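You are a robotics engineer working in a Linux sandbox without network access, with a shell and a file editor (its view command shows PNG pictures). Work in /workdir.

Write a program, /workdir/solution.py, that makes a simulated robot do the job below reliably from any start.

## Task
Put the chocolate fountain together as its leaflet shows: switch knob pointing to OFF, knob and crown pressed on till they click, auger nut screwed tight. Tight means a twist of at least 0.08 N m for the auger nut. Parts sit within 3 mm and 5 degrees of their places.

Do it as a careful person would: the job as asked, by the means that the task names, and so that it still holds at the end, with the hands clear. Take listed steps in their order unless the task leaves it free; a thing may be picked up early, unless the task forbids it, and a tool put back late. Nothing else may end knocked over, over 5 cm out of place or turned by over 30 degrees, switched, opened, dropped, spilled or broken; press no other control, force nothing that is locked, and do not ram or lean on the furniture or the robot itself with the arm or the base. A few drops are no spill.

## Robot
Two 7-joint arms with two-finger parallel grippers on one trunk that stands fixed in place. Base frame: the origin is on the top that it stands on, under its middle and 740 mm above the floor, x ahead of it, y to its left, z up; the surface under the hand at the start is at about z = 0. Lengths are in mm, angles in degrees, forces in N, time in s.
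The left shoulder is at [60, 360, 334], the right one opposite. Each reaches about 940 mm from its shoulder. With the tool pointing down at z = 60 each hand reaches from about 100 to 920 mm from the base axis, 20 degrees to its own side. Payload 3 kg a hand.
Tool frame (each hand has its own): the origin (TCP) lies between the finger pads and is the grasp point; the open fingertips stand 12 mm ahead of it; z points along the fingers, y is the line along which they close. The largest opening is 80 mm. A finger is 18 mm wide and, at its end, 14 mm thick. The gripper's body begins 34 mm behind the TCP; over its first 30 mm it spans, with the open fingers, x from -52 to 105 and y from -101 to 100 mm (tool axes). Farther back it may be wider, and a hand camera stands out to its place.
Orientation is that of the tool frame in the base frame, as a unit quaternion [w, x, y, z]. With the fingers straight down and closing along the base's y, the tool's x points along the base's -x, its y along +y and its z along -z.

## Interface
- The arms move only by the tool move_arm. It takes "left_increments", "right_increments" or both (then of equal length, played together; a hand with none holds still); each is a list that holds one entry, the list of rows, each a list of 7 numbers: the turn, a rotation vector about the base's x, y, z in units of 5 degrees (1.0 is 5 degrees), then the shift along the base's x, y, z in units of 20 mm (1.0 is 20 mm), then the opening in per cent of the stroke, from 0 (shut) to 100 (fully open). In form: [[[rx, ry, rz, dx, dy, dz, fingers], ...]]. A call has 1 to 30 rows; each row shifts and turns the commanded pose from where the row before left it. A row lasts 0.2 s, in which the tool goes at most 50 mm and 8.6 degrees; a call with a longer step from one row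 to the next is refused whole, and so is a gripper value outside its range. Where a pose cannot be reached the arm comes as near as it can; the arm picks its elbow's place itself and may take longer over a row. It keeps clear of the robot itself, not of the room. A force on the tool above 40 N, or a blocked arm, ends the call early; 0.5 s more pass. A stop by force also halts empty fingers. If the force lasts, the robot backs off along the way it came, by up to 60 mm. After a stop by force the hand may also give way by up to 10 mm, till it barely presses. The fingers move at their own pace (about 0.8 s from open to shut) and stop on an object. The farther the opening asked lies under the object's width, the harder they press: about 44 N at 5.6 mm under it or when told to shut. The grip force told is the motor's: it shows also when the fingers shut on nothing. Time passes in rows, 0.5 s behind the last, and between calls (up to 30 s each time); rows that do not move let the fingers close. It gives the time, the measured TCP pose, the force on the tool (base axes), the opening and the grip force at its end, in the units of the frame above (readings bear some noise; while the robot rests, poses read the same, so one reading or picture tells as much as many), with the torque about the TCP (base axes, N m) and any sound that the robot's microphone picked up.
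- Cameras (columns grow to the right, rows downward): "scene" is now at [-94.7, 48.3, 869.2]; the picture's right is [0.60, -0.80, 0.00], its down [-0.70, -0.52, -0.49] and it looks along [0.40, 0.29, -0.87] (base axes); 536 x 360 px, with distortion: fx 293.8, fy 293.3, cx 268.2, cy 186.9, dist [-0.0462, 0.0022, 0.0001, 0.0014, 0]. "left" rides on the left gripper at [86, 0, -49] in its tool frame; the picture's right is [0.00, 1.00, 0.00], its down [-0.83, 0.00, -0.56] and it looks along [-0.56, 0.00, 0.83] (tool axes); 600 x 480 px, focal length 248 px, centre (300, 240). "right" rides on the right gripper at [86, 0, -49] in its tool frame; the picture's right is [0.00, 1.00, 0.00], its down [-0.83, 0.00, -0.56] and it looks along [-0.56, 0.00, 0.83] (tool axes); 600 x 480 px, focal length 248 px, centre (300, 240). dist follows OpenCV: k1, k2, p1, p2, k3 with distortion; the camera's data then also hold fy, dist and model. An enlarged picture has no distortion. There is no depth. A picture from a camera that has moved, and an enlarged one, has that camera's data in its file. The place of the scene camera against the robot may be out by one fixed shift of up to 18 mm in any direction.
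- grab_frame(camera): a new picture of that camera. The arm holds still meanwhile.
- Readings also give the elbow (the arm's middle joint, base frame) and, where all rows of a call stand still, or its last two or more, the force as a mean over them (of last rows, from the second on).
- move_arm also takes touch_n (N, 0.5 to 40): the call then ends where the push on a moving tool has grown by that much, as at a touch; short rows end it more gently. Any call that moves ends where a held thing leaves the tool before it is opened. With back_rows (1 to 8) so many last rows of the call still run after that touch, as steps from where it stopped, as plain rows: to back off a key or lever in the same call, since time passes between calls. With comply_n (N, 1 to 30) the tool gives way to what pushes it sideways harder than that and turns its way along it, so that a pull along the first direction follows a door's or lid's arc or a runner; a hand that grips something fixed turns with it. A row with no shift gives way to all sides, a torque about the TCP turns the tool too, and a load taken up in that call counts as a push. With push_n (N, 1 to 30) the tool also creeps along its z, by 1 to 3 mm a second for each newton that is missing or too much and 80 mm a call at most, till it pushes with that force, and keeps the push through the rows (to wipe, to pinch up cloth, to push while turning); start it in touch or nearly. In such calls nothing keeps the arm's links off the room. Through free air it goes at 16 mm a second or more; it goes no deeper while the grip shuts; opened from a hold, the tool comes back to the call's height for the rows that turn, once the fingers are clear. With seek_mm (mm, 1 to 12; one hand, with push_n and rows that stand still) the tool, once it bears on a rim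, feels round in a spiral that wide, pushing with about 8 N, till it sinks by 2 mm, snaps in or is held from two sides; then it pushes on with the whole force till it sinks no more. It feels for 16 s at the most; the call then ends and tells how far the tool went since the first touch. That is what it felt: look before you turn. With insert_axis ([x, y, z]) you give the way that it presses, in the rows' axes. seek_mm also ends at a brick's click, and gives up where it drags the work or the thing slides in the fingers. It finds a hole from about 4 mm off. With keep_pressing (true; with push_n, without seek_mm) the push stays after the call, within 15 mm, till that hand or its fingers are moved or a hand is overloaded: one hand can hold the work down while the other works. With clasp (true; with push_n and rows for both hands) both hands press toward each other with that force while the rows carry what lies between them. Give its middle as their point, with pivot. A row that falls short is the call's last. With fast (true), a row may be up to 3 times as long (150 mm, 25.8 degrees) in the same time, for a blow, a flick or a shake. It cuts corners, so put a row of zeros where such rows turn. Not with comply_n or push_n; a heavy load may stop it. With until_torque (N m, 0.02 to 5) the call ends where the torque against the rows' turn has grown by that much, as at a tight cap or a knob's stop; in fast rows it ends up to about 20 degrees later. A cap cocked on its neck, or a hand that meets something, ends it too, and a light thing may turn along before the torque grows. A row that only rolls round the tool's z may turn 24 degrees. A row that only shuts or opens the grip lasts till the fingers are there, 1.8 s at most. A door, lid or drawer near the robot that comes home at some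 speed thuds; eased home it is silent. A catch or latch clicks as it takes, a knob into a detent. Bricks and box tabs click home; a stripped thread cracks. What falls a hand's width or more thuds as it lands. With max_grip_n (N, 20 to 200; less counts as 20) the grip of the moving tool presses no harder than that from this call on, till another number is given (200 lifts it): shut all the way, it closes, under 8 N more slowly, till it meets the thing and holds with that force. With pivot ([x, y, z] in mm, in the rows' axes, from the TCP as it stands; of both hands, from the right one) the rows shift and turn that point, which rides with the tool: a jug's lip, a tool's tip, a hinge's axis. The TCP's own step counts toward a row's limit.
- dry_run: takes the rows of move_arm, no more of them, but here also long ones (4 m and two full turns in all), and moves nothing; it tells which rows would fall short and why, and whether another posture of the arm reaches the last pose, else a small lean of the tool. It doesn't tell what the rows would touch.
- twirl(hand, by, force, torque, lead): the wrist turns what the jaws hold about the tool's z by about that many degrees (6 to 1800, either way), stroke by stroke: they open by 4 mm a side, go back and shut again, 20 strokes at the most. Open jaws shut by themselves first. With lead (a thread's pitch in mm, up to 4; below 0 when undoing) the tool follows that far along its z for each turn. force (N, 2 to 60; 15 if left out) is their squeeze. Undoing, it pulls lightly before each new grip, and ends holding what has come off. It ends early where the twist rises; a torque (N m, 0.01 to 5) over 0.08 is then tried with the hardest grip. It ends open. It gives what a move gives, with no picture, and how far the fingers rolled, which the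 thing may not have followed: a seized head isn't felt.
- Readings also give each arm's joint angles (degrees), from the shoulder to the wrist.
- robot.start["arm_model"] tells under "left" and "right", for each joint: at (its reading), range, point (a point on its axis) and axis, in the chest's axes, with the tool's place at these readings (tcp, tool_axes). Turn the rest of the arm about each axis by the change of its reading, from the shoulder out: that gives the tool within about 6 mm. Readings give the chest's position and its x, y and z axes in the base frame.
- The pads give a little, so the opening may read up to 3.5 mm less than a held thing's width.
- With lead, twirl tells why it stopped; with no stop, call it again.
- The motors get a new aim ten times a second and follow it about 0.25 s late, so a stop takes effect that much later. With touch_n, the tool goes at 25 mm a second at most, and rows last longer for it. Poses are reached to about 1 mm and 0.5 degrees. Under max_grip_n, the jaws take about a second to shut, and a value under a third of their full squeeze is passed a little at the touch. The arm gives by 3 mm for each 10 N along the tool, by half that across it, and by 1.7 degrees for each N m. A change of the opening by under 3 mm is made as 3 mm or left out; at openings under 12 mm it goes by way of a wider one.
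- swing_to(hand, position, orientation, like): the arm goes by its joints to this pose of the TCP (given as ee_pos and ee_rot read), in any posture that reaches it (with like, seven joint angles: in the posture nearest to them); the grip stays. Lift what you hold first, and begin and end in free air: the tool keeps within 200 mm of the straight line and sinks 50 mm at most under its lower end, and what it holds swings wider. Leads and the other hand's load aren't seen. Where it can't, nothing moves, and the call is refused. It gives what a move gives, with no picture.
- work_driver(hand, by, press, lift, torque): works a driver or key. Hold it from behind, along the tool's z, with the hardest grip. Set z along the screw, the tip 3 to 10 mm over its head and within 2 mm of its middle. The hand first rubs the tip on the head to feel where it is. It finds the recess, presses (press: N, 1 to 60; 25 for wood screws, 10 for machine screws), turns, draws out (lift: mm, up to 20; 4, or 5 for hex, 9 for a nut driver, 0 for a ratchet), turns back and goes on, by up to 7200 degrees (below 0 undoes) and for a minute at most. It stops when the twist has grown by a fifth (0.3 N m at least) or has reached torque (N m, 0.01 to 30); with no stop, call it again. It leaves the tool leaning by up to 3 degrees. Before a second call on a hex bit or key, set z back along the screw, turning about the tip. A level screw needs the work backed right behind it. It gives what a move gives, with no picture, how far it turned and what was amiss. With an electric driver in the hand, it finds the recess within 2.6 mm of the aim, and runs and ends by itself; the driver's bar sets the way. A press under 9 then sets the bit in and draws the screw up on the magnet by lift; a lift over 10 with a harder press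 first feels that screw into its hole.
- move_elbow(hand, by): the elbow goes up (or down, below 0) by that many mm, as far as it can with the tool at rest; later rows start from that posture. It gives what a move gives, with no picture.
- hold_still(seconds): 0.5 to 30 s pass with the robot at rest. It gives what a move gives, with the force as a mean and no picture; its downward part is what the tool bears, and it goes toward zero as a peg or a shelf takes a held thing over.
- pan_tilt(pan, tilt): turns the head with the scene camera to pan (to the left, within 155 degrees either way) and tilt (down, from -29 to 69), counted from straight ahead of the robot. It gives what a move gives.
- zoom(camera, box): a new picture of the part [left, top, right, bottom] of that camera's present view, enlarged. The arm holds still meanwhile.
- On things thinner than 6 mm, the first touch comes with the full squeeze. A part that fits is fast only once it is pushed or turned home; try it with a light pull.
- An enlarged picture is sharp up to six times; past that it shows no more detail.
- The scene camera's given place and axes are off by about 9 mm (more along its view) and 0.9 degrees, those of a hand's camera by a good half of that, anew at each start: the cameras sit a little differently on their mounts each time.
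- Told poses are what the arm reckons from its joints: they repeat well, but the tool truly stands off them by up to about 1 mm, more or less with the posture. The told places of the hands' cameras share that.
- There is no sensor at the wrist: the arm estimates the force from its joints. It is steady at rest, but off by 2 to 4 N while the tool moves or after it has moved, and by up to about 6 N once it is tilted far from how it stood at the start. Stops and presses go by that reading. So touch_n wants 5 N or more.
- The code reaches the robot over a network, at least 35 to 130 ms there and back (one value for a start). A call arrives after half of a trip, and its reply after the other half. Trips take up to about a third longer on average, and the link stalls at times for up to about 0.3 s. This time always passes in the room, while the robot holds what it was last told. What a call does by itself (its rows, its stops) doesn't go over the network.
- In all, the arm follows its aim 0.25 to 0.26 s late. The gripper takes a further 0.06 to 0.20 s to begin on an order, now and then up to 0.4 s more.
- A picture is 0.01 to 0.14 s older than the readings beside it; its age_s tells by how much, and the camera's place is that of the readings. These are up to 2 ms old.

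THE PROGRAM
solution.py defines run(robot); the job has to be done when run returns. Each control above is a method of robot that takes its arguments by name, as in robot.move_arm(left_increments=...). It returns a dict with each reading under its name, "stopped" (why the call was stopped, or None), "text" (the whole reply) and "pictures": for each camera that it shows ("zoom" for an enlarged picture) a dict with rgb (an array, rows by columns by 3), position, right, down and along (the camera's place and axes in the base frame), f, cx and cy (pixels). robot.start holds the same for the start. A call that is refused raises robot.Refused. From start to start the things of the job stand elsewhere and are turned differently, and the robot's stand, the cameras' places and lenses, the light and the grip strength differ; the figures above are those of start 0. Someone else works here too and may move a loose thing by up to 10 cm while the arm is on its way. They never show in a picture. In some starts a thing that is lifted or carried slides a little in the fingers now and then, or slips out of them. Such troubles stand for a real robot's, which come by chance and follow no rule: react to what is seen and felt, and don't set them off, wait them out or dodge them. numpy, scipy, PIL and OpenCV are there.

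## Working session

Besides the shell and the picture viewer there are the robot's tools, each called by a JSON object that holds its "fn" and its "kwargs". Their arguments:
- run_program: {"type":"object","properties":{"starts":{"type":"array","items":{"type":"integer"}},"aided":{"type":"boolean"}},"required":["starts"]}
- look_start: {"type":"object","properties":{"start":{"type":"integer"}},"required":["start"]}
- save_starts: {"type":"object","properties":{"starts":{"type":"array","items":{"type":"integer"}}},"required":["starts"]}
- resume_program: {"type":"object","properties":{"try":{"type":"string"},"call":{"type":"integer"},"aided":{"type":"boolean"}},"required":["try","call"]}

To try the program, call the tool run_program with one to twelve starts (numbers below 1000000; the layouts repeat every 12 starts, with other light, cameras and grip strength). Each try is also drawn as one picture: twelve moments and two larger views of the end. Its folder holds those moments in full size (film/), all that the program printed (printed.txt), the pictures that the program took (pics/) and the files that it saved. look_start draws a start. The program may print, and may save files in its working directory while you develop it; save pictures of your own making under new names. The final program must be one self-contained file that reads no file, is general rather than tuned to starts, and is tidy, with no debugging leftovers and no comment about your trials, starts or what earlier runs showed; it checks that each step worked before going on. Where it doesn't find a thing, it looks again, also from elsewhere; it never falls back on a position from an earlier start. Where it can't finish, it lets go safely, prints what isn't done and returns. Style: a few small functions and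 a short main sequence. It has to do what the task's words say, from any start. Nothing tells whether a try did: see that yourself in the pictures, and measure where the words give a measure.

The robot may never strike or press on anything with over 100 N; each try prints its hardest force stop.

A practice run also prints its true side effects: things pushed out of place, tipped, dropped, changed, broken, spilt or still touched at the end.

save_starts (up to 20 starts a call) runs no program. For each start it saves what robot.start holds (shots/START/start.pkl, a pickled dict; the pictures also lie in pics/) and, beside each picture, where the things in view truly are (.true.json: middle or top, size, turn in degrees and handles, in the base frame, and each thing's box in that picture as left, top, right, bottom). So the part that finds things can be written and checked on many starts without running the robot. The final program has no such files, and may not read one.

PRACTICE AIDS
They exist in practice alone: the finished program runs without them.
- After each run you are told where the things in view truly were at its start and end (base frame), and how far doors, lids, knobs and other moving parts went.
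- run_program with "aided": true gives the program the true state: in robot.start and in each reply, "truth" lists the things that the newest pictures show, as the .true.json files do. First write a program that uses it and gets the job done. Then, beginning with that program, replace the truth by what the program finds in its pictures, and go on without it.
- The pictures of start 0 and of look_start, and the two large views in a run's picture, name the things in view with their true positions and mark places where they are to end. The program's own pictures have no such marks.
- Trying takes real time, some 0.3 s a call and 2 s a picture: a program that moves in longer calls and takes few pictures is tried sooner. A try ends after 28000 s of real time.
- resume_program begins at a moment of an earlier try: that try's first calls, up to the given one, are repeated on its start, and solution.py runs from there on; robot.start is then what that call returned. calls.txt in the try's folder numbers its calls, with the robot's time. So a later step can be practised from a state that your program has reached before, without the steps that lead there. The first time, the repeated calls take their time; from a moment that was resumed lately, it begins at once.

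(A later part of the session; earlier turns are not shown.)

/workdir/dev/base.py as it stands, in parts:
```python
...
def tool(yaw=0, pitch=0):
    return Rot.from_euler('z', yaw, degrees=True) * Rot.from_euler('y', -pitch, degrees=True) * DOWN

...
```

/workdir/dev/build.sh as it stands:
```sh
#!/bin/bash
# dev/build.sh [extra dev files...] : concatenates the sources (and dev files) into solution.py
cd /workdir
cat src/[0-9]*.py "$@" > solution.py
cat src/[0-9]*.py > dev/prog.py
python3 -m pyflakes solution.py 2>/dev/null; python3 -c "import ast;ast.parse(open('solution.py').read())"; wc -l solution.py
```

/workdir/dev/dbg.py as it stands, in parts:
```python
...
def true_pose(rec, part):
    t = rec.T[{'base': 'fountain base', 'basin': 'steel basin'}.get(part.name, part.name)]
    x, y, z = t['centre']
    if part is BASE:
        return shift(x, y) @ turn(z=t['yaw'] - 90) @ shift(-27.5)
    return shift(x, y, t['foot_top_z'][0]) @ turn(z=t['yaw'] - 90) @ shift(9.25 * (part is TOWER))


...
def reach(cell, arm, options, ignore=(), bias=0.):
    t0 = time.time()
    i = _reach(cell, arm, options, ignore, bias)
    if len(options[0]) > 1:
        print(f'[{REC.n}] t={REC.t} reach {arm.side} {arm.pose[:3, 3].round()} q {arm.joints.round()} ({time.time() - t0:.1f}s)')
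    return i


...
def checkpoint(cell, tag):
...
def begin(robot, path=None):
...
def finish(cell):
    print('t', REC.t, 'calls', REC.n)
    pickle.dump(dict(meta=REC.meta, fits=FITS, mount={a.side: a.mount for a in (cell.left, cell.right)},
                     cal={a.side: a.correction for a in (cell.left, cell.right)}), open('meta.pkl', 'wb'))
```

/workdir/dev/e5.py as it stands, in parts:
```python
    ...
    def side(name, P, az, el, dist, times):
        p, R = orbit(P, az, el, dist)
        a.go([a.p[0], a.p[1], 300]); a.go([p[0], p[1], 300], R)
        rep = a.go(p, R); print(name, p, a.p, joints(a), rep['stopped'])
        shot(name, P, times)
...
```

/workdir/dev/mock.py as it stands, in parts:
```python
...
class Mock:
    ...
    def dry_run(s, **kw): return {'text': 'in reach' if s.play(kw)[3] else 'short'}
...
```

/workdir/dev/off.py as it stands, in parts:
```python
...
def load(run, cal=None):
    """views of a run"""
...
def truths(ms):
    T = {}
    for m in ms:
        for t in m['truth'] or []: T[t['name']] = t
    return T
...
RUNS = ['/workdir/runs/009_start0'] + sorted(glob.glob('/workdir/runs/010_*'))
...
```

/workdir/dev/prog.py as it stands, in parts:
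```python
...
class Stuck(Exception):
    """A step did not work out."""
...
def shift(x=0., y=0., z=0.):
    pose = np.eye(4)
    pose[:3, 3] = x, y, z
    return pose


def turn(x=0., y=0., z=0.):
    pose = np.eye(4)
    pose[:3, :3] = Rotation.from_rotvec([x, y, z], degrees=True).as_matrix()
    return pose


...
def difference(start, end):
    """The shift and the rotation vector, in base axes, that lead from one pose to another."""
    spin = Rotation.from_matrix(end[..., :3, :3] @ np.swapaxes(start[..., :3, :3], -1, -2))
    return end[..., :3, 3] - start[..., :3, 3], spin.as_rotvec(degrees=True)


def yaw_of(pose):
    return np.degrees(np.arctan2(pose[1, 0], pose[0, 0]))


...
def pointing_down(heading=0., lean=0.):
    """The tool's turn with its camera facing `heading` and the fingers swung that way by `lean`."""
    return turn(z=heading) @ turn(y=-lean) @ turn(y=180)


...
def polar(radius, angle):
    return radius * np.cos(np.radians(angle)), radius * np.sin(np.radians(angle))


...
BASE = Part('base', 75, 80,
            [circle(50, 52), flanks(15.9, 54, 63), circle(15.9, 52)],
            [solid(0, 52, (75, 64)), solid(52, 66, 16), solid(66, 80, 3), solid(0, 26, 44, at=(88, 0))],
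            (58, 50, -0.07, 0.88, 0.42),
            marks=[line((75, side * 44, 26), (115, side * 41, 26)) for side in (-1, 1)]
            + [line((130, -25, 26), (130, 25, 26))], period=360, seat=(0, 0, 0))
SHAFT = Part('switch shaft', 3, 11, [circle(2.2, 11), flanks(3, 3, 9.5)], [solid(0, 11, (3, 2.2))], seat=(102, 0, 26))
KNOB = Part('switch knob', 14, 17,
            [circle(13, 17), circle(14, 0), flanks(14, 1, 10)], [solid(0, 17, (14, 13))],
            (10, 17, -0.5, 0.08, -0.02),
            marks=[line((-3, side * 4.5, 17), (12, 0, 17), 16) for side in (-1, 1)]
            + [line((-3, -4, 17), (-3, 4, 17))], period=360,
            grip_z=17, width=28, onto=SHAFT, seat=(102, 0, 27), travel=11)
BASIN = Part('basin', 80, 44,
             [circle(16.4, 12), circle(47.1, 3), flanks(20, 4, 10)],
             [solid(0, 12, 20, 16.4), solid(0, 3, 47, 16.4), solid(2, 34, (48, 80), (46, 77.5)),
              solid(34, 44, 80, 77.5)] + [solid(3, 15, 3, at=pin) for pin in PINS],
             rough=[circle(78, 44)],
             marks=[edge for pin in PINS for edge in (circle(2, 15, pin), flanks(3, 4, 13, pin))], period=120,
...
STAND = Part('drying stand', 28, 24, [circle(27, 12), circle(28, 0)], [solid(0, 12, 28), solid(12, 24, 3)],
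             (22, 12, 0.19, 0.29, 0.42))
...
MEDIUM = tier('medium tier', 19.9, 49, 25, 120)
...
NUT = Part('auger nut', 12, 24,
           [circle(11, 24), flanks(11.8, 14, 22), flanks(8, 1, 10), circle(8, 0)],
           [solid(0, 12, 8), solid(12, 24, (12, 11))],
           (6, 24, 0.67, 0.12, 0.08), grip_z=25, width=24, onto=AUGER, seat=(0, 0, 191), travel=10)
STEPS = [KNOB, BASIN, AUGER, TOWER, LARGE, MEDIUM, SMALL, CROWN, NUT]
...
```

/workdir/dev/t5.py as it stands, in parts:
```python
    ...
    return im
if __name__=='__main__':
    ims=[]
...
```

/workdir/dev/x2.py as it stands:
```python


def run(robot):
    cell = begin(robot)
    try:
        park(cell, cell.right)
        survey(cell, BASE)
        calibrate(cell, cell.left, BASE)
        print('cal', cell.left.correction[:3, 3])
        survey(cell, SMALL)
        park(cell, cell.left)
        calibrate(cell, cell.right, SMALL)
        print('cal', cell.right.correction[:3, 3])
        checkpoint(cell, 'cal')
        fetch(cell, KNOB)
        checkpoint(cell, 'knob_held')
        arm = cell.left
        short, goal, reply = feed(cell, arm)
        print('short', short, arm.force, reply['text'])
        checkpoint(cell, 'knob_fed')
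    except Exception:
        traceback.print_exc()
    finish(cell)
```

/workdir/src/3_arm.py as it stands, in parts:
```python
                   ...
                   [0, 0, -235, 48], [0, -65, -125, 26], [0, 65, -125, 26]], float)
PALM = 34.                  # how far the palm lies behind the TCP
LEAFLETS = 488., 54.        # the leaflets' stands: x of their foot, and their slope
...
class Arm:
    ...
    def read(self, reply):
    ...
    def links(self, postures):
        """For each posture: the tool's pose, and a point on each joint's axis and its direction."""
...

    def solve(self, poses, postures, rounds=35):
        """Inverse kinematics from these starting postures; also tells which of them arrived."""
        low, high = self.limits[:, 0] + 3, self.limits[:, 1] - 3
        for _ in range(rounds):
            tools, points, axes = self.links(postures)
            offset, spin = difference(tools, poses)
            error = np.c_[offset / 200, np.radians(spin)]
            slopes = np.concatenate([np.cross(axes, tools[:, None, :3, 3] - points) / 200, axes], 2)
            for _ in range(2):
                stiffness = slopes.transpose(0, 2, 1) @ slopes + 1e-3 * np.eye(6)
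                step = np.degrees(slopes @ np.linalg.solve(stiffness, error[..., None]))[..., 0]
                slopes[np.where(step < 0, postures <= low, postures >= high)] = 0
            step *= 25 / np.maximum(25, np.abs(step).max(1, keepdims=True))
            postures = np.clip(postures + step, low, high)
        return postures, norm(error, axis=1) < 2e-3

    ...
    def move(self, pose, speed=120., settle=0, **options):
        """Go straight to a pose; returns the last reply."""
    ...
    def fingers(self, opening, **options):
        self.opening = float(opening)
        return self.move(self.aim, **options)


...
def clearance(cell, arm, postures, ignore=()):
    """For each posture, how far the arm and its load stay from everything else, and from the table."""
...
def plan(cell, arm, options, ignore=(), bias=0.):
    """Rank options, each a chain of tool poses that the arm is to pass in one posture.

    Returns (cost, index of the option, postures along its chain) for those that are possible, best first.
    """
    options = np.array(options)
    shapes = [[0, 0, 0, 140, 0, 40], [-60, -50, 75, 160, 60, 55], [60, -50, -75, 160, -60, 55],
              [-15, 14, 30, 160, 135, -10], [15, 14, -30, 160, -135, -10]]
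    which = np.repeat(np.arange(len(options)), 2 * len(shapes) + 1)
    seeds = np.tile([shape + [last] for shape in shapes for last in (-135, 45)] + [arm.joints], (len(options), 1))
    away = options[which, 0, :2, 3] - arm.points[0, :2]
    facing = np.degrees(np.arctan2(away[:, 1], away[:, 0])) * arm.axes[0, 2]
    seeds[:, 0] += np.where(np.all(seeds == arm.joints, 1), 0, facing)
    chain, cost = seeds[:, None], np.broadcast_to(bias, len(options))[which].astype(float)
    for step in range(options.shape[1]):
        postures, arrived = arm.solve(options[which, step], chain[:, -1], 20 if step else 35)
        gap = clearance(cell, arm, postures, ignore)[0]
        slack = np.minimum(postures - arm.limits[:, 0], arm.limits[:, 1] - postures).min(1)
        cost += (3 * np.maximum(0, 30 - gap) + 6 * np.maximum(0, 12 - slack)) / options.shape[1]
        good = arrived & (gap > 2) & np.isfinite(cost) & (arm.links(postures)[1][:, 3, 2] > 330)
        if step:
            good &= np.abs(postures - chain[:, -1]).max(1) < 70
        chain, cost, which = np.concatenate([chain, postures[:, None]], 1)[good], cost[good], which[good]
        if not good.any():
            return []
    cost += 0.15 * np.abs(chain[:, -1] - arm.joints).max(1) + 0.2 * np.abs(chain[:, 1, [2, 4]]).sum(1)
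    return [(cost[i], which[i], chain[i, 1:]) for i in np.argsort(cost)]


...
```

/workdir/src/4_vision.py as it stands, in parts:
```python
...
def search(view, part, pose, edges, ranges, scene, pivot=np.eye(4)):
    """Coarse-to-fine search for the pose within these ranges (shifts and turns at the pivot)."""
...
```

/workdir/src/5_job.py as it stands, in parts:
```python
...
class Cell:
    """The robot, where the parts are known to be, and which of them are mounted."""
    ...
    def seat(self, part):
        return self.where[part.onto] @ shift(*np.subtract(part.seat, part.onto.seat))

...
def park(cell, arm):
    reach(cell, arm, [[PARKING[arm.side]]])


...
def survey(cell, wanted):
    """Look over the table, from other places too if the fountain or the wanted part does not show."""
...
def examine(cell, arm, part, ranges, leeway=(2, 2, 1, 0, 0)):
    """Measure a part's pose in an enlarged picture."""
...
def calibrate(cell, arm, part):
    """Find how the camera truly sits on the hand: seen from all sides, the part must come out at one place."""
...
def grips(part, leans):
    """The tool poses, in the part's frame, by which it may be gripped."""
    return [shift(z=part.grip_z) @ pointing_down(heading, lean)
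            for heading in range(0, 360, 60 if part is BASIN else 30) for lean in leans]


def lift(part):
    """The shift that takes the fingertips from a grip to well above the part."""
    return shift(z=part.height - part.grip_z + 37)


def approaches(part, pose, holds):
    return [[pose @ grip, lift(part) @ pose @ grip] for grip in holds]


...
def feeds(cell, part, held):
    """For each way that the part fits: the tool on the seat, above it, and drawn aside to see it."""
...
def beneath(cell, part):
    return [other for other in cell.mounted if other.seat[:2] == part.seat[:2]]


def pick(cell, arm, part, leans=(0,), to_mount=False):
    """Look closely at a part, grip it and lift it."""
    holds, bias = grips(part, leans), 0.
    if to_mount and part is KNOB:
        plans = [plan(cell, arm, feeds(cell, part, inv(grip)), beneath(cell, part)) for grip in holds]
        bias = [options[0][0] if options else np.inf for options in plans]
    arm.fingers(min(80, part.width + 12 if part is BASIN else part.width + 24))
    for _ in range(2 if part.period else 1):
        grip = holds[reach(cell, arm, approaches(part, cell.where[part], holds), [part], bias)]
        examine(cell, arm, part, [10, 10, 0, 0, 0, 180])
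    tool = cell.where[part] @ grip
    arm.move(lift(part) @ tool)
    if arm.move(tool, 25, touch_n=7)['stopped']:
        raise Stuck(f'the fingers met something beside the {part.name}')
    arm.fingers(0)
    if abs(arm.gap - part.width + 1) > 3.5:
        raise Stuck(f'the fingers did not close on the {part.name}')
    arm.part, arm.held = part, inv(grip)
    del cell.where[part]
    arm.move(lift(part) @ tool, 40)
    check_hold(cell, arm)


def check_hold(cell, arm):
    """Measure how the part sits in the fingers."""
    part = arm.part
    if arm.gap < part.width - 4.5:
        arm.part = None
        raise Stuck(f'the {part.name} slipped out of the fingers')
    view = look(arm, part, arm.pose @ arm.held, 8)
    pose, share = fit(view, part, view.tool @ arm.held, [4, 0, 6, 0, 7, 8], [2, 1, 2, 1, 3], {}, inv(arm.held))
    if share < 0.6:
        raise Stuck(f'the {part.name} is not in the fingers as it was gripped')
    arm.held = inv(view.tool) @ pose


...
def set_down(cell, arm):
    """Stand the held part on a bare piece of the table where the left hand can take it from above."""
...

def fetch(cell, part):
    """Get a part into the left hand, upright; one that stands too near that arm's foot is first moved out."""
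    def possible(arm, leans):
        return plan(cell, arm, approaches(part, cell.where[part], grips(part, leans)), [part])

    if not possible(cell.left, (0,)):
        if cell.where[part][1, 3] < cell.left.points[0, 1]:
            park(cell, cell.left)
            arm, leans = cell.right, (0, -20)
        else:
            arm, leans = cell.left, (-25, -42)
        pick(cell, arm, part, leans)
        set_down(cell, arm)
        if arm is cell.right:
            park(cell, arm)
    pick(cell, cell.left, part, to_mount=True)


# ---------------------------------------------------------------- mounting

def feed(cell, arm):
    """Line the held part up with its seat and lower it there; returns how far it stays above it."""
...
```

```bash
cd /workdir && python3 - <<'E'
s=open('src/3_arm.py').read()
i=s.index("    shapes = [[0, 0, 0, 140"); j=s.index("    chain, cost = seeds")
s=s[:i]+'''    which = np.repeat(np.arange(len(options)), len(SHAPES) + 1)
    seeds = arm.guess(options[which, 0], np.tile([*SHAPES, arm.joints], (len(options), 1)))
'''+s[j:]
s=s.replace('''    def solve(self''','''    def guess(self, poses, postures):
        """These postures with the first joint turned toward the poses and the last one rolled to them."""
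        postures = postures.copy()
        now, wanted = ((pose[:, :2, 3] - self.points[0, :2]) @ [1, 1j] for pose in (self.links(postures)[0], poses))
        postures[:, 0] += np.angle(wanted / now, deg=True) * self.axes[0, 2]
        postures[:, 6] += yaw_of((inv(self.links(postures)[0]) @ poses).transpose(1, 2, 0)) * np.sign(self.axes[6] @ self.tool[:3, 2])
        middle = self.limits.mean(1)
        return (postures - middle + 180) % 360 + middle - 180

    def solve(self''')
s=s.replace("PALM = 34.","""SHAPES = [[0, 0, 0, 140, 0, 40, 0], [0, 40, 0, 90, 0, 50, 0], [0, -28, 84, 165, 59, 33, 0], [0, -28, -84, 165, -59, 33, 0],
          [0, 14, 30, 155, 140, -15, 0], [0, 14, -30, 155, -140, -15, 0]]      # the kinds of posture an arm can take
PALM = 34.""")
s=s.replace("6 * np.maximum(0, 12 - slack)","6 * np.maximum(0, 8 - slack)")
s=s.replace("0.2 * np.abs(chain[:, 1, [2, 4]]).sum(1)","np.abs(chain[:, 1, [2, 4]]) @ [0.5, 0.2]")
open('src/3_arm.py','w').write(s)
s=open('src/5_job.py').read()
s=s.replace("cell.right, (0, -20)","cell.right, (0, 18, -25)").replace("cell.left, (-25, -42)","cell.left, (18, -25, -42)")
open('src/5_job.py','w').write(s)
E
dev/build.sh dev/dbg.py dev/x2.py
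cat > dev/t7.py <<'E'
from mock import *
from prog import *
import off
def scene(k):
    run=off.RUNS[k]; T=off.truths(off.load(run)[:3])
    r=Mock(k); r.verbose=False; c=Cell(r)
    for p in [BASE,STAND]+STEPS: c.where[p]=off.true_pose(T,p)
    c.where[SHAFT]=c.where[BASE]@shift(*SHAFT.seat)
    return r,c
if __name__=='__main__':
  for k in range(int(sys.argv[1]),12,2):
    r,c=scene(k); park(c,c.right); park(c,c.left); print('layout',k)
    for part in STEPS:
        line=f'  {part.name:12s}{c.where[part][:2,3]}'
        for arm,leans in ((c.left,(0,)),(c.left,(18,-25,-42)),(c.right,(0,18,-25))):
            G=grips(part,leans); o=plan(c,arm,approaches(part,c.where[part],G),[part])
            if o: line+=f' | {arm.side[0]} n={len(set(i for _,i,_ in o))} c={o[0][0]:.0f} lean={leans[o[0][1]%len(leans)]} gap={clearance(c,arm,o[0][2][:1],[part])[0][0]:.0f} {o[0][2][0].round()}'
            else: line+=' | -'
            if o and len(leans)==1: break
        n=[bool(plan(c,c.left,feeds(c,part,inv(g)),beneath(c,part))) for g in grips(part,(0,))[:12 if part is KNOB else 1]]
        o=plan(c,c.left,feeds(c,part,inv(grips(part,(0,))[n.index(True) if any(n) else 0])),beneath(c,part))
        if part in (KNOB,MEDIUM,NUT) or not all(n) or line.count('|')>1: print(line,' feed',''.join('01'[x] for x in n), o[0][2][0].round() if o else '')
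        c.where[part]=c.seat(part); c.mounted.append(part)
E
cd dev; python3 t7.py 0 > /tmp/a.txt & python3 t7.py 1; wait; cat /tmp/a.txt
```

```text
993 solution.py
layout 1
  switch knob [170. 248.] | l n=6 c=76 lean=0 gap=30 [ 71.  17.  -8. 167. 150.   5.  11.]  feed 110001110001 [-49.  17.  30. 155. 140. -13.  16.]
  medium tier [269. 330.] | l n=9 c=52 lean=0 gap=41 [ 16.  16.   9. 162. 134.  -3. -24.]  feed 1 [-21. -20.   0. 167.   0.  32.  65.]
  auger nut   [185. 471.] | l n=6 c=70 lean=0 gap=27 [ -65.   15.    5.  167. -145.    2.  -52.]  feed 1 [-21. -28.   0. 165.   0.  43.  65.]
layout 3
  switch knob [100. 240.] | - | l n=5 c=101 lean=18 gap=14 [  53.   26.  -14.  165. -131.  -12.  -40.] | r n=1 c=73 lean=18 gap=11 [ 68.  40.  17. 117.  19.  18. -87.]  feed 110001110001 [-49.  18.  30. 153. 140. -14.  14.]
  medium tier [215. 317.] | l n=8 c=69 lean=0 gap=43 [ 37.  14.  -4. 168. 147.   2.  74.]  feed 1 [-19. -18.   0. 166.  -0.  32.  95.]
  auger nut   [189. 508.] | l n=12 c=48 lean=0 gap=47 [ -66.   16.   -1.  164. -136.   -0.   70.]  feed 1 [-19. -26.   0. 164.  -0.  43.  65.]
layout 5
  switch knob [133. 256.] | - | l n=9 c=93 lean=18 gap=14 [  63.   28.  -25.  161. -138.  -15.  -46.] | r n=4 c=55 lean=18 gap=14 [ 66.  42.  17. 115.  17.  16. -75.]  feed 110001110001 [-44.  17.  30. 155. 140. -13.  28.]
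  medium tier [258. 305.] | l n=12 c=51 lean=0 gap=37 [ 26.  16.   7. 163. 135.  -3. -37.]  feed 1 [-19. -18.   0. 166.   0.  32.  74.]
  auger nut   [190. 501.] | l n=12 c=49 lean=0 gap=33 [ -66.   16.    0.  164. -137.    0.   55.]  feed 1 [-19. -27.   0. 164.   0.  43.  74.]
layout 7
  switch knob [135. 210.] | l n=9 c=74 lean=0 gap=40 [  39.   17.    7.  166. -147.    4.  -81.]  feed 110001110001 [-50.  17.  29. 156. 139. -12.  18.]
  tower       [110.56 627.52] | - | l n=33 c=5 lean=-42 gap=103 [-81.   4.   1. 150.   2.  67.   2.] | -  feed 1 [-23. -21.   0. 168.  -0.  34.  37.]
  medium tier [195. 337.] | - | l n=12 c=71 lean=18 gap=25 [ -0.  26.  27. 160. 140. -19.  40.] | r n=6 c=75 lean=18 gap=12 [ 67.  52.  11.  88.  14.  37. -91.]  feed 1 [-23. -20.  -0. 168.  -0.  32.  67.]
  auger nut   [198. 523.] | l n=4 c=51 lean=0 gap=31 [ -59.   17.   -7.  161. -133.   -3.   42.]  feed 1 [-23. -29.  -0. 166.  -0.  43.  67.]
layout 9
  switch knob [215. 218.] | l n=6 c=70 lean=0 gap=14 [ 60.  18.   0. 162. 134.  -0. -31.]  feed 110001110001 [-48.  17.  30. 154. 140. -13.  20.]
  medium tier [232. 315.] | l n=12 c=57 lean=0 gap=35 [ 35.  14.  -2. 166. 141.   1.  26.]  feed 1 [-21. -18.  -0. 166.  -0.  32.  68.]
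  auger nut   [154. 492.] | l n=9 c=68 lean=0 gap=42 [ -77.   15.    5.  167. -148.    2.  -82.]  feed 1 [-21. -27.  -0. 164.  -0.  43.  68.]
layout 11
  switch knob [231. 196.] | l n=6 c=62 lean=0 gap=27 [  37.   20.   -9.  158. -129.   -4.  -18.]  feed 110001110001 [-47.  18.  30. 154. 140. -14.  22.]
  medium tier [221. 333.] | l n=9 c=68 lean=0 gap=35 [ 32.  14.  -4. 168. 146.   2.  23.]  feed 1 [-21. -18.   0. 166.   0.  32.  70.]
  auger nut   [174. 524.] | l n=12 c=48 lean=0 gap=39 [ -71.   16.   -2.  163. -135.   -1.   -9.]  feed 1 [-21. -26.  -0. 163.   0.  42.  70.]
layout 0
  switch knob [110. 253.] | - | l n=7 c=102 lean=18 gap=14 [  69.   27.  -23.  163. -137.  -14.  -47.] | r n=3 c=71 lean=18 gap=9 [ 68.  41.  17. 118.  16.  11. -65.]  feed 110001110001 [-44.  15.  28. 158. 139. -11.  21.]
  medium tier [217. 311.] | l n=9 c=68 lean=0 gap=39 [ 39.  14.  -4. 168. 145.   2.  90.]  feed 1 [-19. -23.   0. 170.  -0.  33.  69.]
  auger nut   [175. 554.] | l n=12 c=52 lean=0 gap=44 [ -64.   18.  -11.  159. -132.   -5.  -12.]  feed 1 [-19. -31.   0. 168.  -0.  44.  69.]
layout 2
  switch knob [208. 216.] | l n=8 c=71 lean=0 gap=14 [ 63.  18.  -1. 162. 134.   0.  32.]  feed 110001110001 [-43.  17.  30. 155. 140. -13.  26.]
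  medium tier [208. 315.] | l n=6 c=72 lean=0 gap=38 [  -4.   14.    4.  168. -151.    2.  -72.]  feed 1 [-18. -18.   0. 166.  -0.  32.  73.]
  auger nut   [172. 499.] | l n=12 c=57 lean=0 gap=28 [-32.  15.  -2. 165. 144.   1. 111.]  feed 1 [-18. -27.   0. 164.  -0.  43.  73.]
layout 4
  switch knob [168. 284.] | - | l n=6 c=93 lean=18 gap=9 [  33.   27.  -21.  162. -136.  -15.  -41.] | r n=4 c=66 lean=18 gap=4 [ 65.  45.  15. 106.  16.  23. -80.]  feed 110001110001 [-49.  18.  30. 154. 140. -14.  13.]
  medium tier [263. 315.] | l n=12 c=51 lean=0 gap=45 [ 22.  16.   8. 162. 134.  -3.  -5.]  feed 1 [-20. -19.  -0. 167.  -0.  32.  94.]
  auger nut   [194. 560.] | l n=12 c=45 lean=0 gap=32 [-49.  17.  12. 162. 111.  -4. -44.]  feed 1 [-20. -27.  -0. 164.  -0.  43.  64.]
layout 6
  switch knob [139. 257.] | - | l n=8 c=87 lean=18 gap=14 [  48.   27.  -19.  162. -135.  -14.  -41.] | r n=5 c=57 lean=18 gap=14 [ 66.  42.  15. 111.  18.  25. -95.]  feed 110001110001 [-49.  18.  30. 154. 140. -14.  16.]
  medium tier [260. 299.] | l n=12 c=52 lean=0 gap=31 [ 26.  16.   8. 162. 134.  -3.  50.]  feed 1 [-20. -18.  -0. 166.  -0.  32.  66.]
  auger nut   [171. 430.] | - | l n=8 c=82 lean=18 gap=16 [ -29.   26.  -24.  162. -138.  -17.  -40.] | -  feed 1 [-20. -26.  -0. 164.  -0.  43.  66.]
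layout 8
  switch knob [126. 226.] | l n=6 c=83 lean=0 gap=30 [ 90.  17.  -9. 168. 152.   5.  27.]  feed 110001110001 [-44.  13.  27. 161. 139.  -9.  21.]
  medium tier [250. 327.] | l n=8 c=49 lean=0 gap=40 [ 25.  15.   2. 165. 137.  -1. -79.]  feed 1 [-53. -31.  40. 171.  33.  38.  46.]
  auger nut   [205. 581.] | l n=7 c=58 lean=0 gap=31 [ -47.   22.  -22.  152. -132.  -11.   22.]  feed 1 [-21. -35.   0. 170.   0.  45.  38.]
layout 10
  switch knob [163. 190.] | l n=12 c=62 lean=0 gap=39 [  38.   18.    3.  163. -136.    1.  -68.]  feed 110001110001 [-45.  17.  30. 155. 140. -13.  29.]
  auger       [146. 596.] | - | l n=29 c=7 lean=-25 gap=102 [-71. -13.  -0. 166.   2.  52.   2.] | -  feed 1 [-20. -21.   0. 165.  -0.  36.  75.]
  medium tier [234. 307.] | l n=12 c=53 lean=0 gap=40 [ 36.  14.  -1. 166. 139.   0.  34.]  feed 1 [-20. -18.   0. 166.  -0.  32.  75.]
  auger nut   [221. 619.] | l n=10 c=37 lean=0 gap=33 [-58.  14.   0. 169.   0.  -3. -27.]  feed 1 [-20. -26.   0. 164.  -0.  43.  75.]
```

```bash
cd /workdir && python3 - <<'E'
s=open('src/5_job.py').read()
i=s.index("def pick("); j=s.index("def check_hold")
s=s[:i]+'''def choose_grips(cell, arm, part, to_mount):
    """The least leaning grips that the arm can take (and feed the part with), and what each costs to feed."""
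    for leans in [(0,)] if part is BASIN or part is NUT and to_mount else [(0,), (18, -25), (-42,)]:
        holds = grips(part, leans)
        possible = {index for _, index, _ in plan(cell, arm, approaches(part, cell.where[part], holds), [part])}
        holds, costs = [holds[index] for index in possible], np.zeros(len(possible))
        if holds and to_mount:
            chains = [chain for grip in holds for chain in feeds(cell, part, inv(grip))]
            costs += np.inf
            for cost, index, _ in plan(cell, arm, chains, [part, *beneath(cell, part)])[::-1]:
                costs[index * len(holds) // len(chains)] = cost
        if np.isfinite(costs).any():
            return holds, costs
    return [], []


def pick(cell, arm, part, to_mount):
    """Look closely at a part, grip it and lift it; tells whether there was a grip for the purpose."""
    arm.fingers(min(80, part.width + 12 if part is BASIN else part.width + 24))
    for _ in range(2 if part.period else 1):
        holds, costs = choose_grips(cell, arm, part, to_mount)
        if not holds:
            return False
        grip = holds[reach(cell, arm, approaches(part, cell.where[part], holds), [part], costs)]
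        examine(cell, arm, part, [10, 10, 0, 0, 0, 180])
    tool = cell.where[part] @ grip
    arm.move(lift(part) @ tool)
    if arm.move(tool, 25, touch_n=7)['stopped']:
        raise Stuck(f'the fingers met something beside the {part.name}')
    arm.fingers(0)
    if abs(arm.gap - part.width + 1) > 3.5:
        raise Stuck(f'the fingers did not close on the {part.name}')
    arm.part, arm.held = part, inv(grip)
    del cell.where[part]
    arm.move(lift(part) @ tool, 40, settle=1)
    check_hold(cell, arm)
    return True


'''+s[j:]
i=s.index("def fetch("); j=s.index("# ---------------------------------------------------------------- mounting")
s=s[:i]+'''def fetch(cell, arm, part):
    """Get a part into the hand; one that cannot be gripped fit for mounting is first moved to a better place."""
    if not pick(cell, arm, part, True):
        if pick(cell, arm, part, False):
            set_down(cell, arm)
        if not pick(cell, arm, part, True):
            raise Stuck(f'the {part.name} is out of reach')


'''+s[j:]
open('src/5_job.py','w').write(s)
E
cat > dev/x2.py <<'E'


def run(robot):
    cell = begin(robot)
    try:
        park(cell, cell.right)
        survey(cell, BASE)
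        calibrate(cell, cell.left, BASE)
        print('cal', cell.left.correction[:3, 3])
        survey(cell, KNOB)
        checkpoint(cell, 'cal')
        arm = cell.left
        fetch(cell, arm, KNOB)
        checkpoint(cell, 'knob_held')
        short, goal, reply = feed(cell, arm)
        print('short', short, arm.force, reply['text'])
        checkpoint(cell, 'knob_fed')
    except Exception:
        traceback.print_exc()
    finish(cell)
E
dev/build.sh dev/dbg.py dev/x2.py
```

```text
997 solution.py
```

{"fn": "run_program", "kwargs": {"starts": [0], "aided": true}}

```text
start 0: the program ran to its end; ended at 107 s after 43 calls; force stops 0; side effects: none; picture: runs/012_start0/film.png
truly, at the start (base frame, mm): fountain base middle [334.0, 467.0, 40.0], turned -92.0 degrees; steel basin middle [385.0, 690.0, 22.0], turned -65.0 degrees; auger middle [199.0, 650.0, 79.0], turned -86.0 degrees; tower middle [236.0, 808.0, 65.0], turned -31.0 degrees; large tier middle [400.0, 310.0, 13.0], turned -90.0 degrees; medium tier middle [217.0, 311.0, 13.0], turned -100.0 degrees; small tier middle [310.0, 195.0, 12.0], turned -90.0 degrees; switch knob middle [110.0, 253.0, 9.0], turned -20.0 degrees; crown middle [402.0, 175.0, 9.0], turned -70.0 degrees; auger nut middle [175.0, 554.0, 12.0], turned -99.0 degrees; pump leaflet middle [589.0, 140.0, 133.0], turned -90.0 degrees; thumb nut middle [309.0, -76.0, 123.0], turned -90.0 degrees; thumb nut middle [265.0, 1.0, 123.0], turned -90.0 degrees; clamp ring middle [265.0, -39.0, 116.0], turned -90.0 degrees; pump housing middle [265.0, -67.0, 97.0], turned -90.0 degrees; thumb nut middle [221.0, -76.0, 123.0], turned -90.0 degrees
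truly, at the end (base frame, mm): fountain base middle [334.0, 467.0, 40.0], turned -92.0 degrees; steel basin middle [385.0, 690.0, 22.0], turned -65.0 degrees; auger middle [199.0, 650.0, 79.0], turned -86.0 degrees; tower middle [236.0, 808.0, 65.0], turned -31.0 degrees; large tier middle [400.0, 310.0, 13.0], turned -90.0 degrees; medium tier middle [217.0, 311.0, 13.0], turned -100.0 degrees; small tier middle [310.0, 195.0, 12.0], turned -90.0 degrees; switch knob middle [110.0, 253.0, 9.0], turned -20.0 degrees; crown middle [402.0, 175.0, 9.0], turned -70.0 degrees; auger nut middle [175.0, 554.0, 12.0], turned -99.0 degrees; scrap tray middle [255.0, 100.0, 11.0], turned -90.0 degrees; thumb nut middle [265.0, 1.0, 123.0], turned -90.0 degrees; clamp ring middle [265.0, -39.0, 116.0], turned -90.0 degrees; lock cap middle [265.0, -50.0, 94.0], turned -90.0 degrees; coin trap middle [265.0, -50.0, 86.0], turned -90.0 degrees; pump housing middle [265.0, -67.0, 97.0], turned -90.0 degrees
[14] t=26.6 fit#10 base at [357.19 460.28  -0.27] yaw 178.0 tilt 0.0 moved [-10.69   0.27  -0.27] [0. 0. 0.] share 1.00 (0.3s)
[17] t=33.0 fit#11 base at [367.67 470.4   -0.21] yaw 178.0 tilt 0.0 moved [10.47 10.12  0.07] [0. 0. 0.] share 1.00 (0.2s)
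[20] t=35.9 fit#12 base at [367.35 471.04  -0.11] yaw 178.0 tilt 0.0 moved [-0.32  0.64  0.1 ] [0. 0. 0.] share 1.00 (0.2s)
[23] t=42.2 fit#13 base at [357.37 459.68  -0.3 ] yaw 178.0 tilt 0.0 moved [ -9.98 -11.37  -0.19] [0. 0. 0.] share 1.00 (0.2s)
cal [ 5.51 -3.14 -2.95]
=== checkpoint cal after call 32 t=53.0
[35] swing_to REFUSED it found no way there; nothing moved [110. 254.  54.] [  64.   18.  -31.  168. -136.  -19.  -32.]
[36] swing_to REFUSED it found no way there; nothing moved [110. 254.  54.] [  64.   18.  -31.  168. -136.  -19.  -32.]
[36] swing_to REFUSED it found no way there; nothing moved [110. 254.  54.] [  50.   23.  -15.  161. -149.  -24. -197.]
[37] swing_to REFUSED it found no way there; nothing moved [110. 254.  54.] [  50.   23.  -15.  161. -149.  -24. -197.]
[38] swing_to REFUSED it found no way there; nothing moved [110. 254.  54.] [  50.   23.  -15.  161. -149.  -24. -197.]
Traceback (most recent call last):
  File "solution.py", line 990, in run
    fetch(cell, arm, KNOB)
    ~~~~~^^^^^^^^^^^^^^^^^
  File "solution.py", line 838, in fetch
    if pick(cell, arm, part, False):
       ~~~~^^^^^^^^^^^^^^^^^^^^^^^^
  File "solution.py", line 781, in pick
    grip = holds[reach(cell, arm, approaches(part, cell.where[part], holds), [part], costs)]
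                 ~~~~~^^^^^^^^^^^^^^^^^^^^^^^^^^^^^^^^^^^^^^^^^^^^^^^^^^^^^^^^^^^^^^^^^^^^^
  File "solution.py", line 936, in reach
    i = _reach(cell, arm, options, ignore, bias)
  File "solution.py", line 430, in reach
    raise Stuck(f'the {arm.side} arm cannot reach the place')
<run_path>.Stuck: the left arm cannot reach the place
t 107.1 calls 38
```

```bash
cd /workdir && cat > dev/x3.py <<'E'


def run(robot):
    cell = begin(robot, '/workdir/runs/012_start0/ck_cal.pkl')
    print(robot.start.keys())
    seen = set()
    for arm in (cell.left, cell.right):
        for (x, y) in ((110, 253), (139, 257), (171, 430), (170, 248)):
            print(arm.side, x, y)
            inward = np.degrees(np.arctan2(360 - y, 60 - x))
            for lean in (18, 0, -25, -42):
                line = ''
                for rel in range(0, 360, 30):
                    pose = shift(x, y, 17) @ pointing_down(inward + rel, lean)
                    d, r = difference(arm.aim, pose)
                    t = robot.dry_run(**{arm.side + '_increments': [[[*(r / 5).tolist(), *(d / 20).tolist(), 50.]]]})['text']
                    key = ''.join(c for c in t if not c.isdigit())[:400]
                    if key not in seen and len(seen) < 9:
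                        seen.add(key); print('   ', t[:700])
                    line += 'R' if 'every row' in t else 'p' if 'nother posture' in t and 'o other' not in t else '.'
                print('  lean', lean, line)
            break
E
dev/build.sh dev/dbg.py dev/x3.py
```

```text
999 solution.py
```

{"fn": "resume_program", "kwargs": {"try": "012_start0", "call": 32, "aided": true}}

```text
start 0: the program ran to its end; ended at 60 s after 96 calls; force stops 0; side effects: none; picture: runs/013_start0/film.png
truly, at the start (base frame, mm): fountain base middle [334.0, 467.0, 40.0], turned -92.0 degrees; steel basin middle [385.0, 690.0, 22.0], turned -65.0 degrees; auger middle [199.0, 650.0, 79.0], turned -86.0 degrees; tower middle [236.0, 808.0, 65.0], turned -31.0 degrees; large tier middle [400.0, 310.0, 13.0], turned -90.0 degrees; medium tier middle [217.0, 311.0, 13.0], turned -100.0 degrees; small tier middle [310.0, 195.0, 12.0], turned -90.0 degrees; switch knob middle [110.0, 253.0, 9.0], turned -20.0 degrees; crown middle [402.0, 175.0, 9.0], turned -70.0 degrees; auger nut middle [175.0, 554.0, 12.0], turned -99.0 degrees; pump leaflet middle [589.0, 140.0, 133.0], turned -90.0 degrees; thumb nut middle [309.0, -76.0, 123.0], turned -90.0 degrees; thumb nut middle [265.0, 1.0, 123.0], turned -90.0 degrees; clamp ring middle [265.0, -39.0, 116.0], turned -90.0 degrees; pump housing middle [265.0, -67.0, 97.0], turned -90.0 degrees; thumb nut middle [221.0, -76.0, 123.0], turned -90.0 degrees
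truly, at the end (base frame, mm): fountain base middle [334.0, 467.0, 40.0], turned -92.0 degrees; steel basin middle [385.0, 690.0, 22.0], turned -65.0 degrees; auger middle [199.0, 650.0, 79.0], turned -86.0 degrees; tower middle [236.0, 808.0, 65.0], turned -31.0 degrees; large tier middle [400.0, 310.0, 13.0], turned -90.0 degrees; medium tier middle [217.0, 311.0, 13.0], turned -100.0 degrees; small tier middle [310.0, 195.0, 12.0], turned -90.0 degrees; switch knob middle [110.0, 253.0, 9.0], turned -20.0 degrees; crown middle [402.0, 175.0, 9.0], turned -70.0 degrees; auger nut middle [175.0, 554.0, 12.0], turned -99.0 degrees; thumb nut middle [309.0, -76.0, 123.0], turned -90.0 degrees; drying stand middle [199.0, 650.0, 12.0], turned -106.0 degrees; thumb nut middle [221.0, -76.0, 123.0], turned -90.0 degrees; clamp ring middle [265.0, -39.0, 116.0], turned -90.0 degrees; fountain leaflet middle [589.0, 570.0, 133.0], turned -90.0 degrees; pump housing middle [265.0, -67.0, 97.0], turned -90.0 degrees
dict_keys(['stopped', 'text', 't', 'left_ee_pos', 'left_ee_rot', 'left_wrist_force', 'left_torque', 'left_finger_gap', 'left_grip_force', 'left_joint angles', 'left_elbow', 'right_ee_pos', 'right_ee_rot', 'right_wrist_force', 'right_torque', 'right_finger_gap', 'right_grip_force', 'right_joint angles', 'right_elbow', 'chest position', 'chest axes', 'head pan, tilt', 'taken', 'truth', 'pictures', 'arm_model'])
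left 110 253
    left hand would fall short: row 1 (row 1: the arm would meet the robot's body; short by 340.0 mm and 67.0 degrees; no clear posture reaches the last pose from here; it does with the tool turned by [11.0, 27.0, 7.0] degrees about the base axes)
    left hand would fall short: row 1 (row 1: the arm would meet the robot's body; short by 301.0 mm and 88.0 degrees; no clear posture reaches the last pose from here)
    left hand would fall short: row 1 (row 1: joint 2, 4 at its end (1 is at the shoulder); short by 296.0 mm and 77.0 degrees; no clear posture reaches the last pose from here)
    left hand would fall short: row 1 (row 1: the arm would meet the robot's body; short by 350.0 mm and 54.0 degrees; no clear posture reaches the last pose from here; it does with the tool turned by [30.0, -3.0, 0.0] degrees about the base axes)
  lean 18 ............
  lean 0 ............
    left hand would fall short: row 1 (row 1: joint 4 at its end (1 is at the shoulder); short by 276.0 mm and 67.0 degrees; no clear posture reaches the last pose from here)
  lean -25 ............
  lean -42 ............
right 110 253
    right hand would fall short: row 1 (row 1: the arm would meet the robot's body; short by 28.0 mm and 5.0 degrees; no clear posture reaches the last pose from here; it does with the tool turned by [11.0, 27.0, 7.0] degrees about the base axes)
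    right hand would fall short: row 1 (row 1: the arm would meet the robot's body; short by 47.0 mm and 11.0 degrees; no clear posture reaches the last pose from here)
    right hand would fall short: row 1 (row 1: the arm would meet the other arm; short by 161.0 mm and 15.0 degrees; no clear posture reaches the last pose from here)
    right hand would fall short: row 1 (row 1: the arm would meet the robot's body; short by 31.0 mm and 4.0 degrees; no clear posture reaches the last pose from here; it does with the tool turned by [30.0, -3.0, 0.0] degrees about the base axes)
  lean 18 ............
  lean 0 ............
  lean -25 ............
  lean -42 ............
```

```bash
cd /workdir && cat > dev/x3.py <<'E'


def run(robot):
    import re
    cell = begin(robot, '/workdir/runs/012_start0/ck_cal.pkl')
    park(cell, cell.left)
    arm = cell.right
    reach(cell, arm, [[shift(300, 100, 250) @ pointing_down(90)]])
    def probe(az, z, rel, lean, roll=0):
        radii = np.arange(235, 70, -6.)
        rot = pointing_down(az + 180 + rel, lean) @ turn(x=roll)
        poses = [shift(60, 360, z) @ shift(*polar(r, az)) @ rot for r in radii]
        rows = []
        for a, b in zip([arm.aim] + poses, poses):
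            d, r = difference(a, b)
            rows.append([*(r / 5).tolist(), *(d / 20).tolist(), 50.])
        t = robot.dry_run(right_increments=[rows])['text']
        m = re.search(r'\(row (\d+): ([^;]*)', t)
        if not m: return '  all'
        why = m.group(2)
        return f'{radii[int(m.group(1)) - 1]:4.0f}' + ('b' if 'body' in why else 'o' if 'other arm' in why else 'j' if 'joint' in why else '?')
    for az, z in ((-65, 17), (-90, 17), (-35, 17), (-65, 80)):
        print('az', az, 'z', z)
        for lean in (45, 30, 18, 0, -25, -42, -55):
            print(f'  lean {lean:4d}', ' '.join(probe(az, z, rel, lean) for rel in (0, 30, 60, 90, 120, 150, 180, -150, -120, -90, -60, -30)))
E
dev/build.sh dev/dbg.py dev/x3.py
```

```text
1002 solution.py
```

{"fn": "resume_program", "kwargs": {"try": "012_start0", "call": 32, "aided": true}}

```text
start 0: the program ran to its end; ended at 85 s after 340 calls; force stops 0; side effects: none; picture: runs/014_start0/film.png
truly, at the start (base frame, mm): fountain base middle [334.0, 467.0, 40.0], turned -92.0 degrees; steel basin middle [385.0, 690.0, 22.0], turned -65.0 degrees; auger middle [199.0, 650.0, 79.0], turned -86.0 degrees; tower middle [236.0, 808.0, 65.0], turned -31.0 degrees; large tier middle [400.0, 310.0, 13.0], turned -90.0 degrees; medium tier middle [217.0, 311.0, 13.0], turned -100.0 degrees; small tier middle [310.0, 195.0, 12.0], turned -90.0 degrees; switch knob middle [110.0, 253.0, 9.0], turned -20.0 degrees; crown middle [402.0, 175.0, 9.0], turned -70.0 degrees; auger nut middle [175.0, 554.0, 12.0], turned -99.0 degrees; pump leaflet middle [589.0, 140.0, 133.0], turned -90.0 degrees; thumb nut middle [309.0, -76.0, 123.0], turned -90.0 degrees; thumb nut middle [265.0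, 1.0, 123.0], turned -90.0 degrees; clamp ring middle [265.0, -39.0, 116.0], turned -90.0 degrees; pump housing middle [265.0, -67.0, 97.0], turned -90.0 degrees; thumb nut middle [221.0, -76.0, 123.0], turned -90.0 degrees
truly, at the end (base frame, mm): fountain base middle [334.0, 467.0, 40.0], turned -92.0 degrees; steel basin middle [385.0, 690.0, 22.0], turned -65.0 degrees; auger middle [199.0, 650.0, 79.0], turned -86.0 degrees; tower middle [236.0, 808.0, 65.0], turned -31.0 degrees; large tier middle [400.0, 310.0, 13.0], turned -90.0 degrees; medium tier middle [217.0, 311.0, 13.0], turned -100.0 degrees; small tier middle [310.0, 195.0, 12.0], turned -90.0 degrees; switch knob middle [110.0, 253.0, 9.0], turned -20.0 degrees; crown middle [402.0, 175.0, 9.0], turned -70.0 degrees; auger nut middle [175.0, 554.0, 12.0], turned -99.0 degrees; thumb nut middle [265.0, 1.0, 123.0], turned -90.0 degrees; clamp ring middle [265.0, -39.0, 116.0], turned -90.0 degrees; thumb nut middle [309.0, -76.0, 123.0], turned -90.0 degrees; pump housing middle [265.0, -67.0, 97.0], turned -90.0 degrees; thumb nut middle [221.0, -76.0, 123.0], turned -90.0 degrees; scrap tray middle [255.0, 100.0, 11.0], turned -90.0 degrees
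az -65 z 17
  lean   45  103b  109b  151b  199b  217b  235b  235b  235b  235b  229b  151b  109b
  lean   30  121b  127b  163b  199b  211b  217b  235b  235b  235b  199b  157b  127b
  lean   18  133b  139b  175b  199b  205b  199b  235b  193b  205b  199b  169b  139b
  lean    0  151b  151b  187b  199b  187b  187b  205b  187b  187b  199b  187b  151b
  lean  -25  205b  205b  211b  199b  163b  163b  169b  163b  169b  199b  211b  193b
  lean  -42  235o  235o  217b  193b  151b  139b  133b  133b  151b  199b  223b  235b
  lean  -55  235o  235o  235b  193b  235b  235j  109b  115b  145b  193b  229b  235o
az -90 z 17
  lean   45  235b  235b  235b  199b  217b  235b  235b  235b  235b  235b  235b  235b
  lean   30  235b  235b  235b  199b  211b  211b  235o  235b  235b  235b  235b  235b
  lean   18  235b  133b  235b  199b  205b  199b  223b  235b  235b  235b  235b  235b
  lean    0  151b  151b  187b  199b  187b  187b  205b  235b  235b  235b  181b  235b
  lean  -25  217o  205o  235b  235b  223b  235b  169b  235b  235b  199b  211b  193b
  lean  -42  235o  235o  235b  235b  235b  235b  235b  235b  235b  193b  223b  235b
  lean  -55  235o  235o  229b  235b  235b  235b  235b  235b  235b  193b  229b  235b
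az -35 z 17
  lean   45  103b  109b  151b  193b  217o  235o  235o  235b  223b  199b  151b  109b
  lean   30  121b  127b  163b  199b  211b  235b  229b  205b  217b  199b  163b  127b
  lean   18  133b  139b  169b  199b  205b  235b  223b  199b  205b  199b  175b  139b
  lean    0  151b  151b  187b  199b  187b  187b  205b  187b  187b  205b  187b  151b
  lean  -25  211b  205b  211b  199b  169b  163b  169b  163b  163b  199b  211b  193o
  lean  -42  235b  235b  217b  199b  151b  139b  133b  139b  151b  193b  223o  235o
  lean  -55  235o  235b  217b  193b  145b  115b  115b  115b  139b  235?  235?  235o
az -65 z 80
  lean   45  103b  127b  151b  199b  217b  235b  235o  235b  235b  211b  151b  127b
  lean   30  121b  127b  163b  199b  211b  217o  235b  235b  229b  199b  157b  127b
  lean   18  133b  139b  175b  199b  205b  199b  235b  193b  199b  199b  169b  139b
  lean    0  151b  151b  187b  199b  187b  187b  205b  187b  187b  199b  187b  151b
  lean  -25  211o  193o  211b  199b  163b  127o  133o  127o  169b  199b  205b  205o
  lean  -42  235o  235o  217b  193b  151b  127b  103o  127b  151b  199b  223b  235o
  lean  -55  235o  235o  235b  235b  211b  127b  103b  133b  151b  193b  229b  235o
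```

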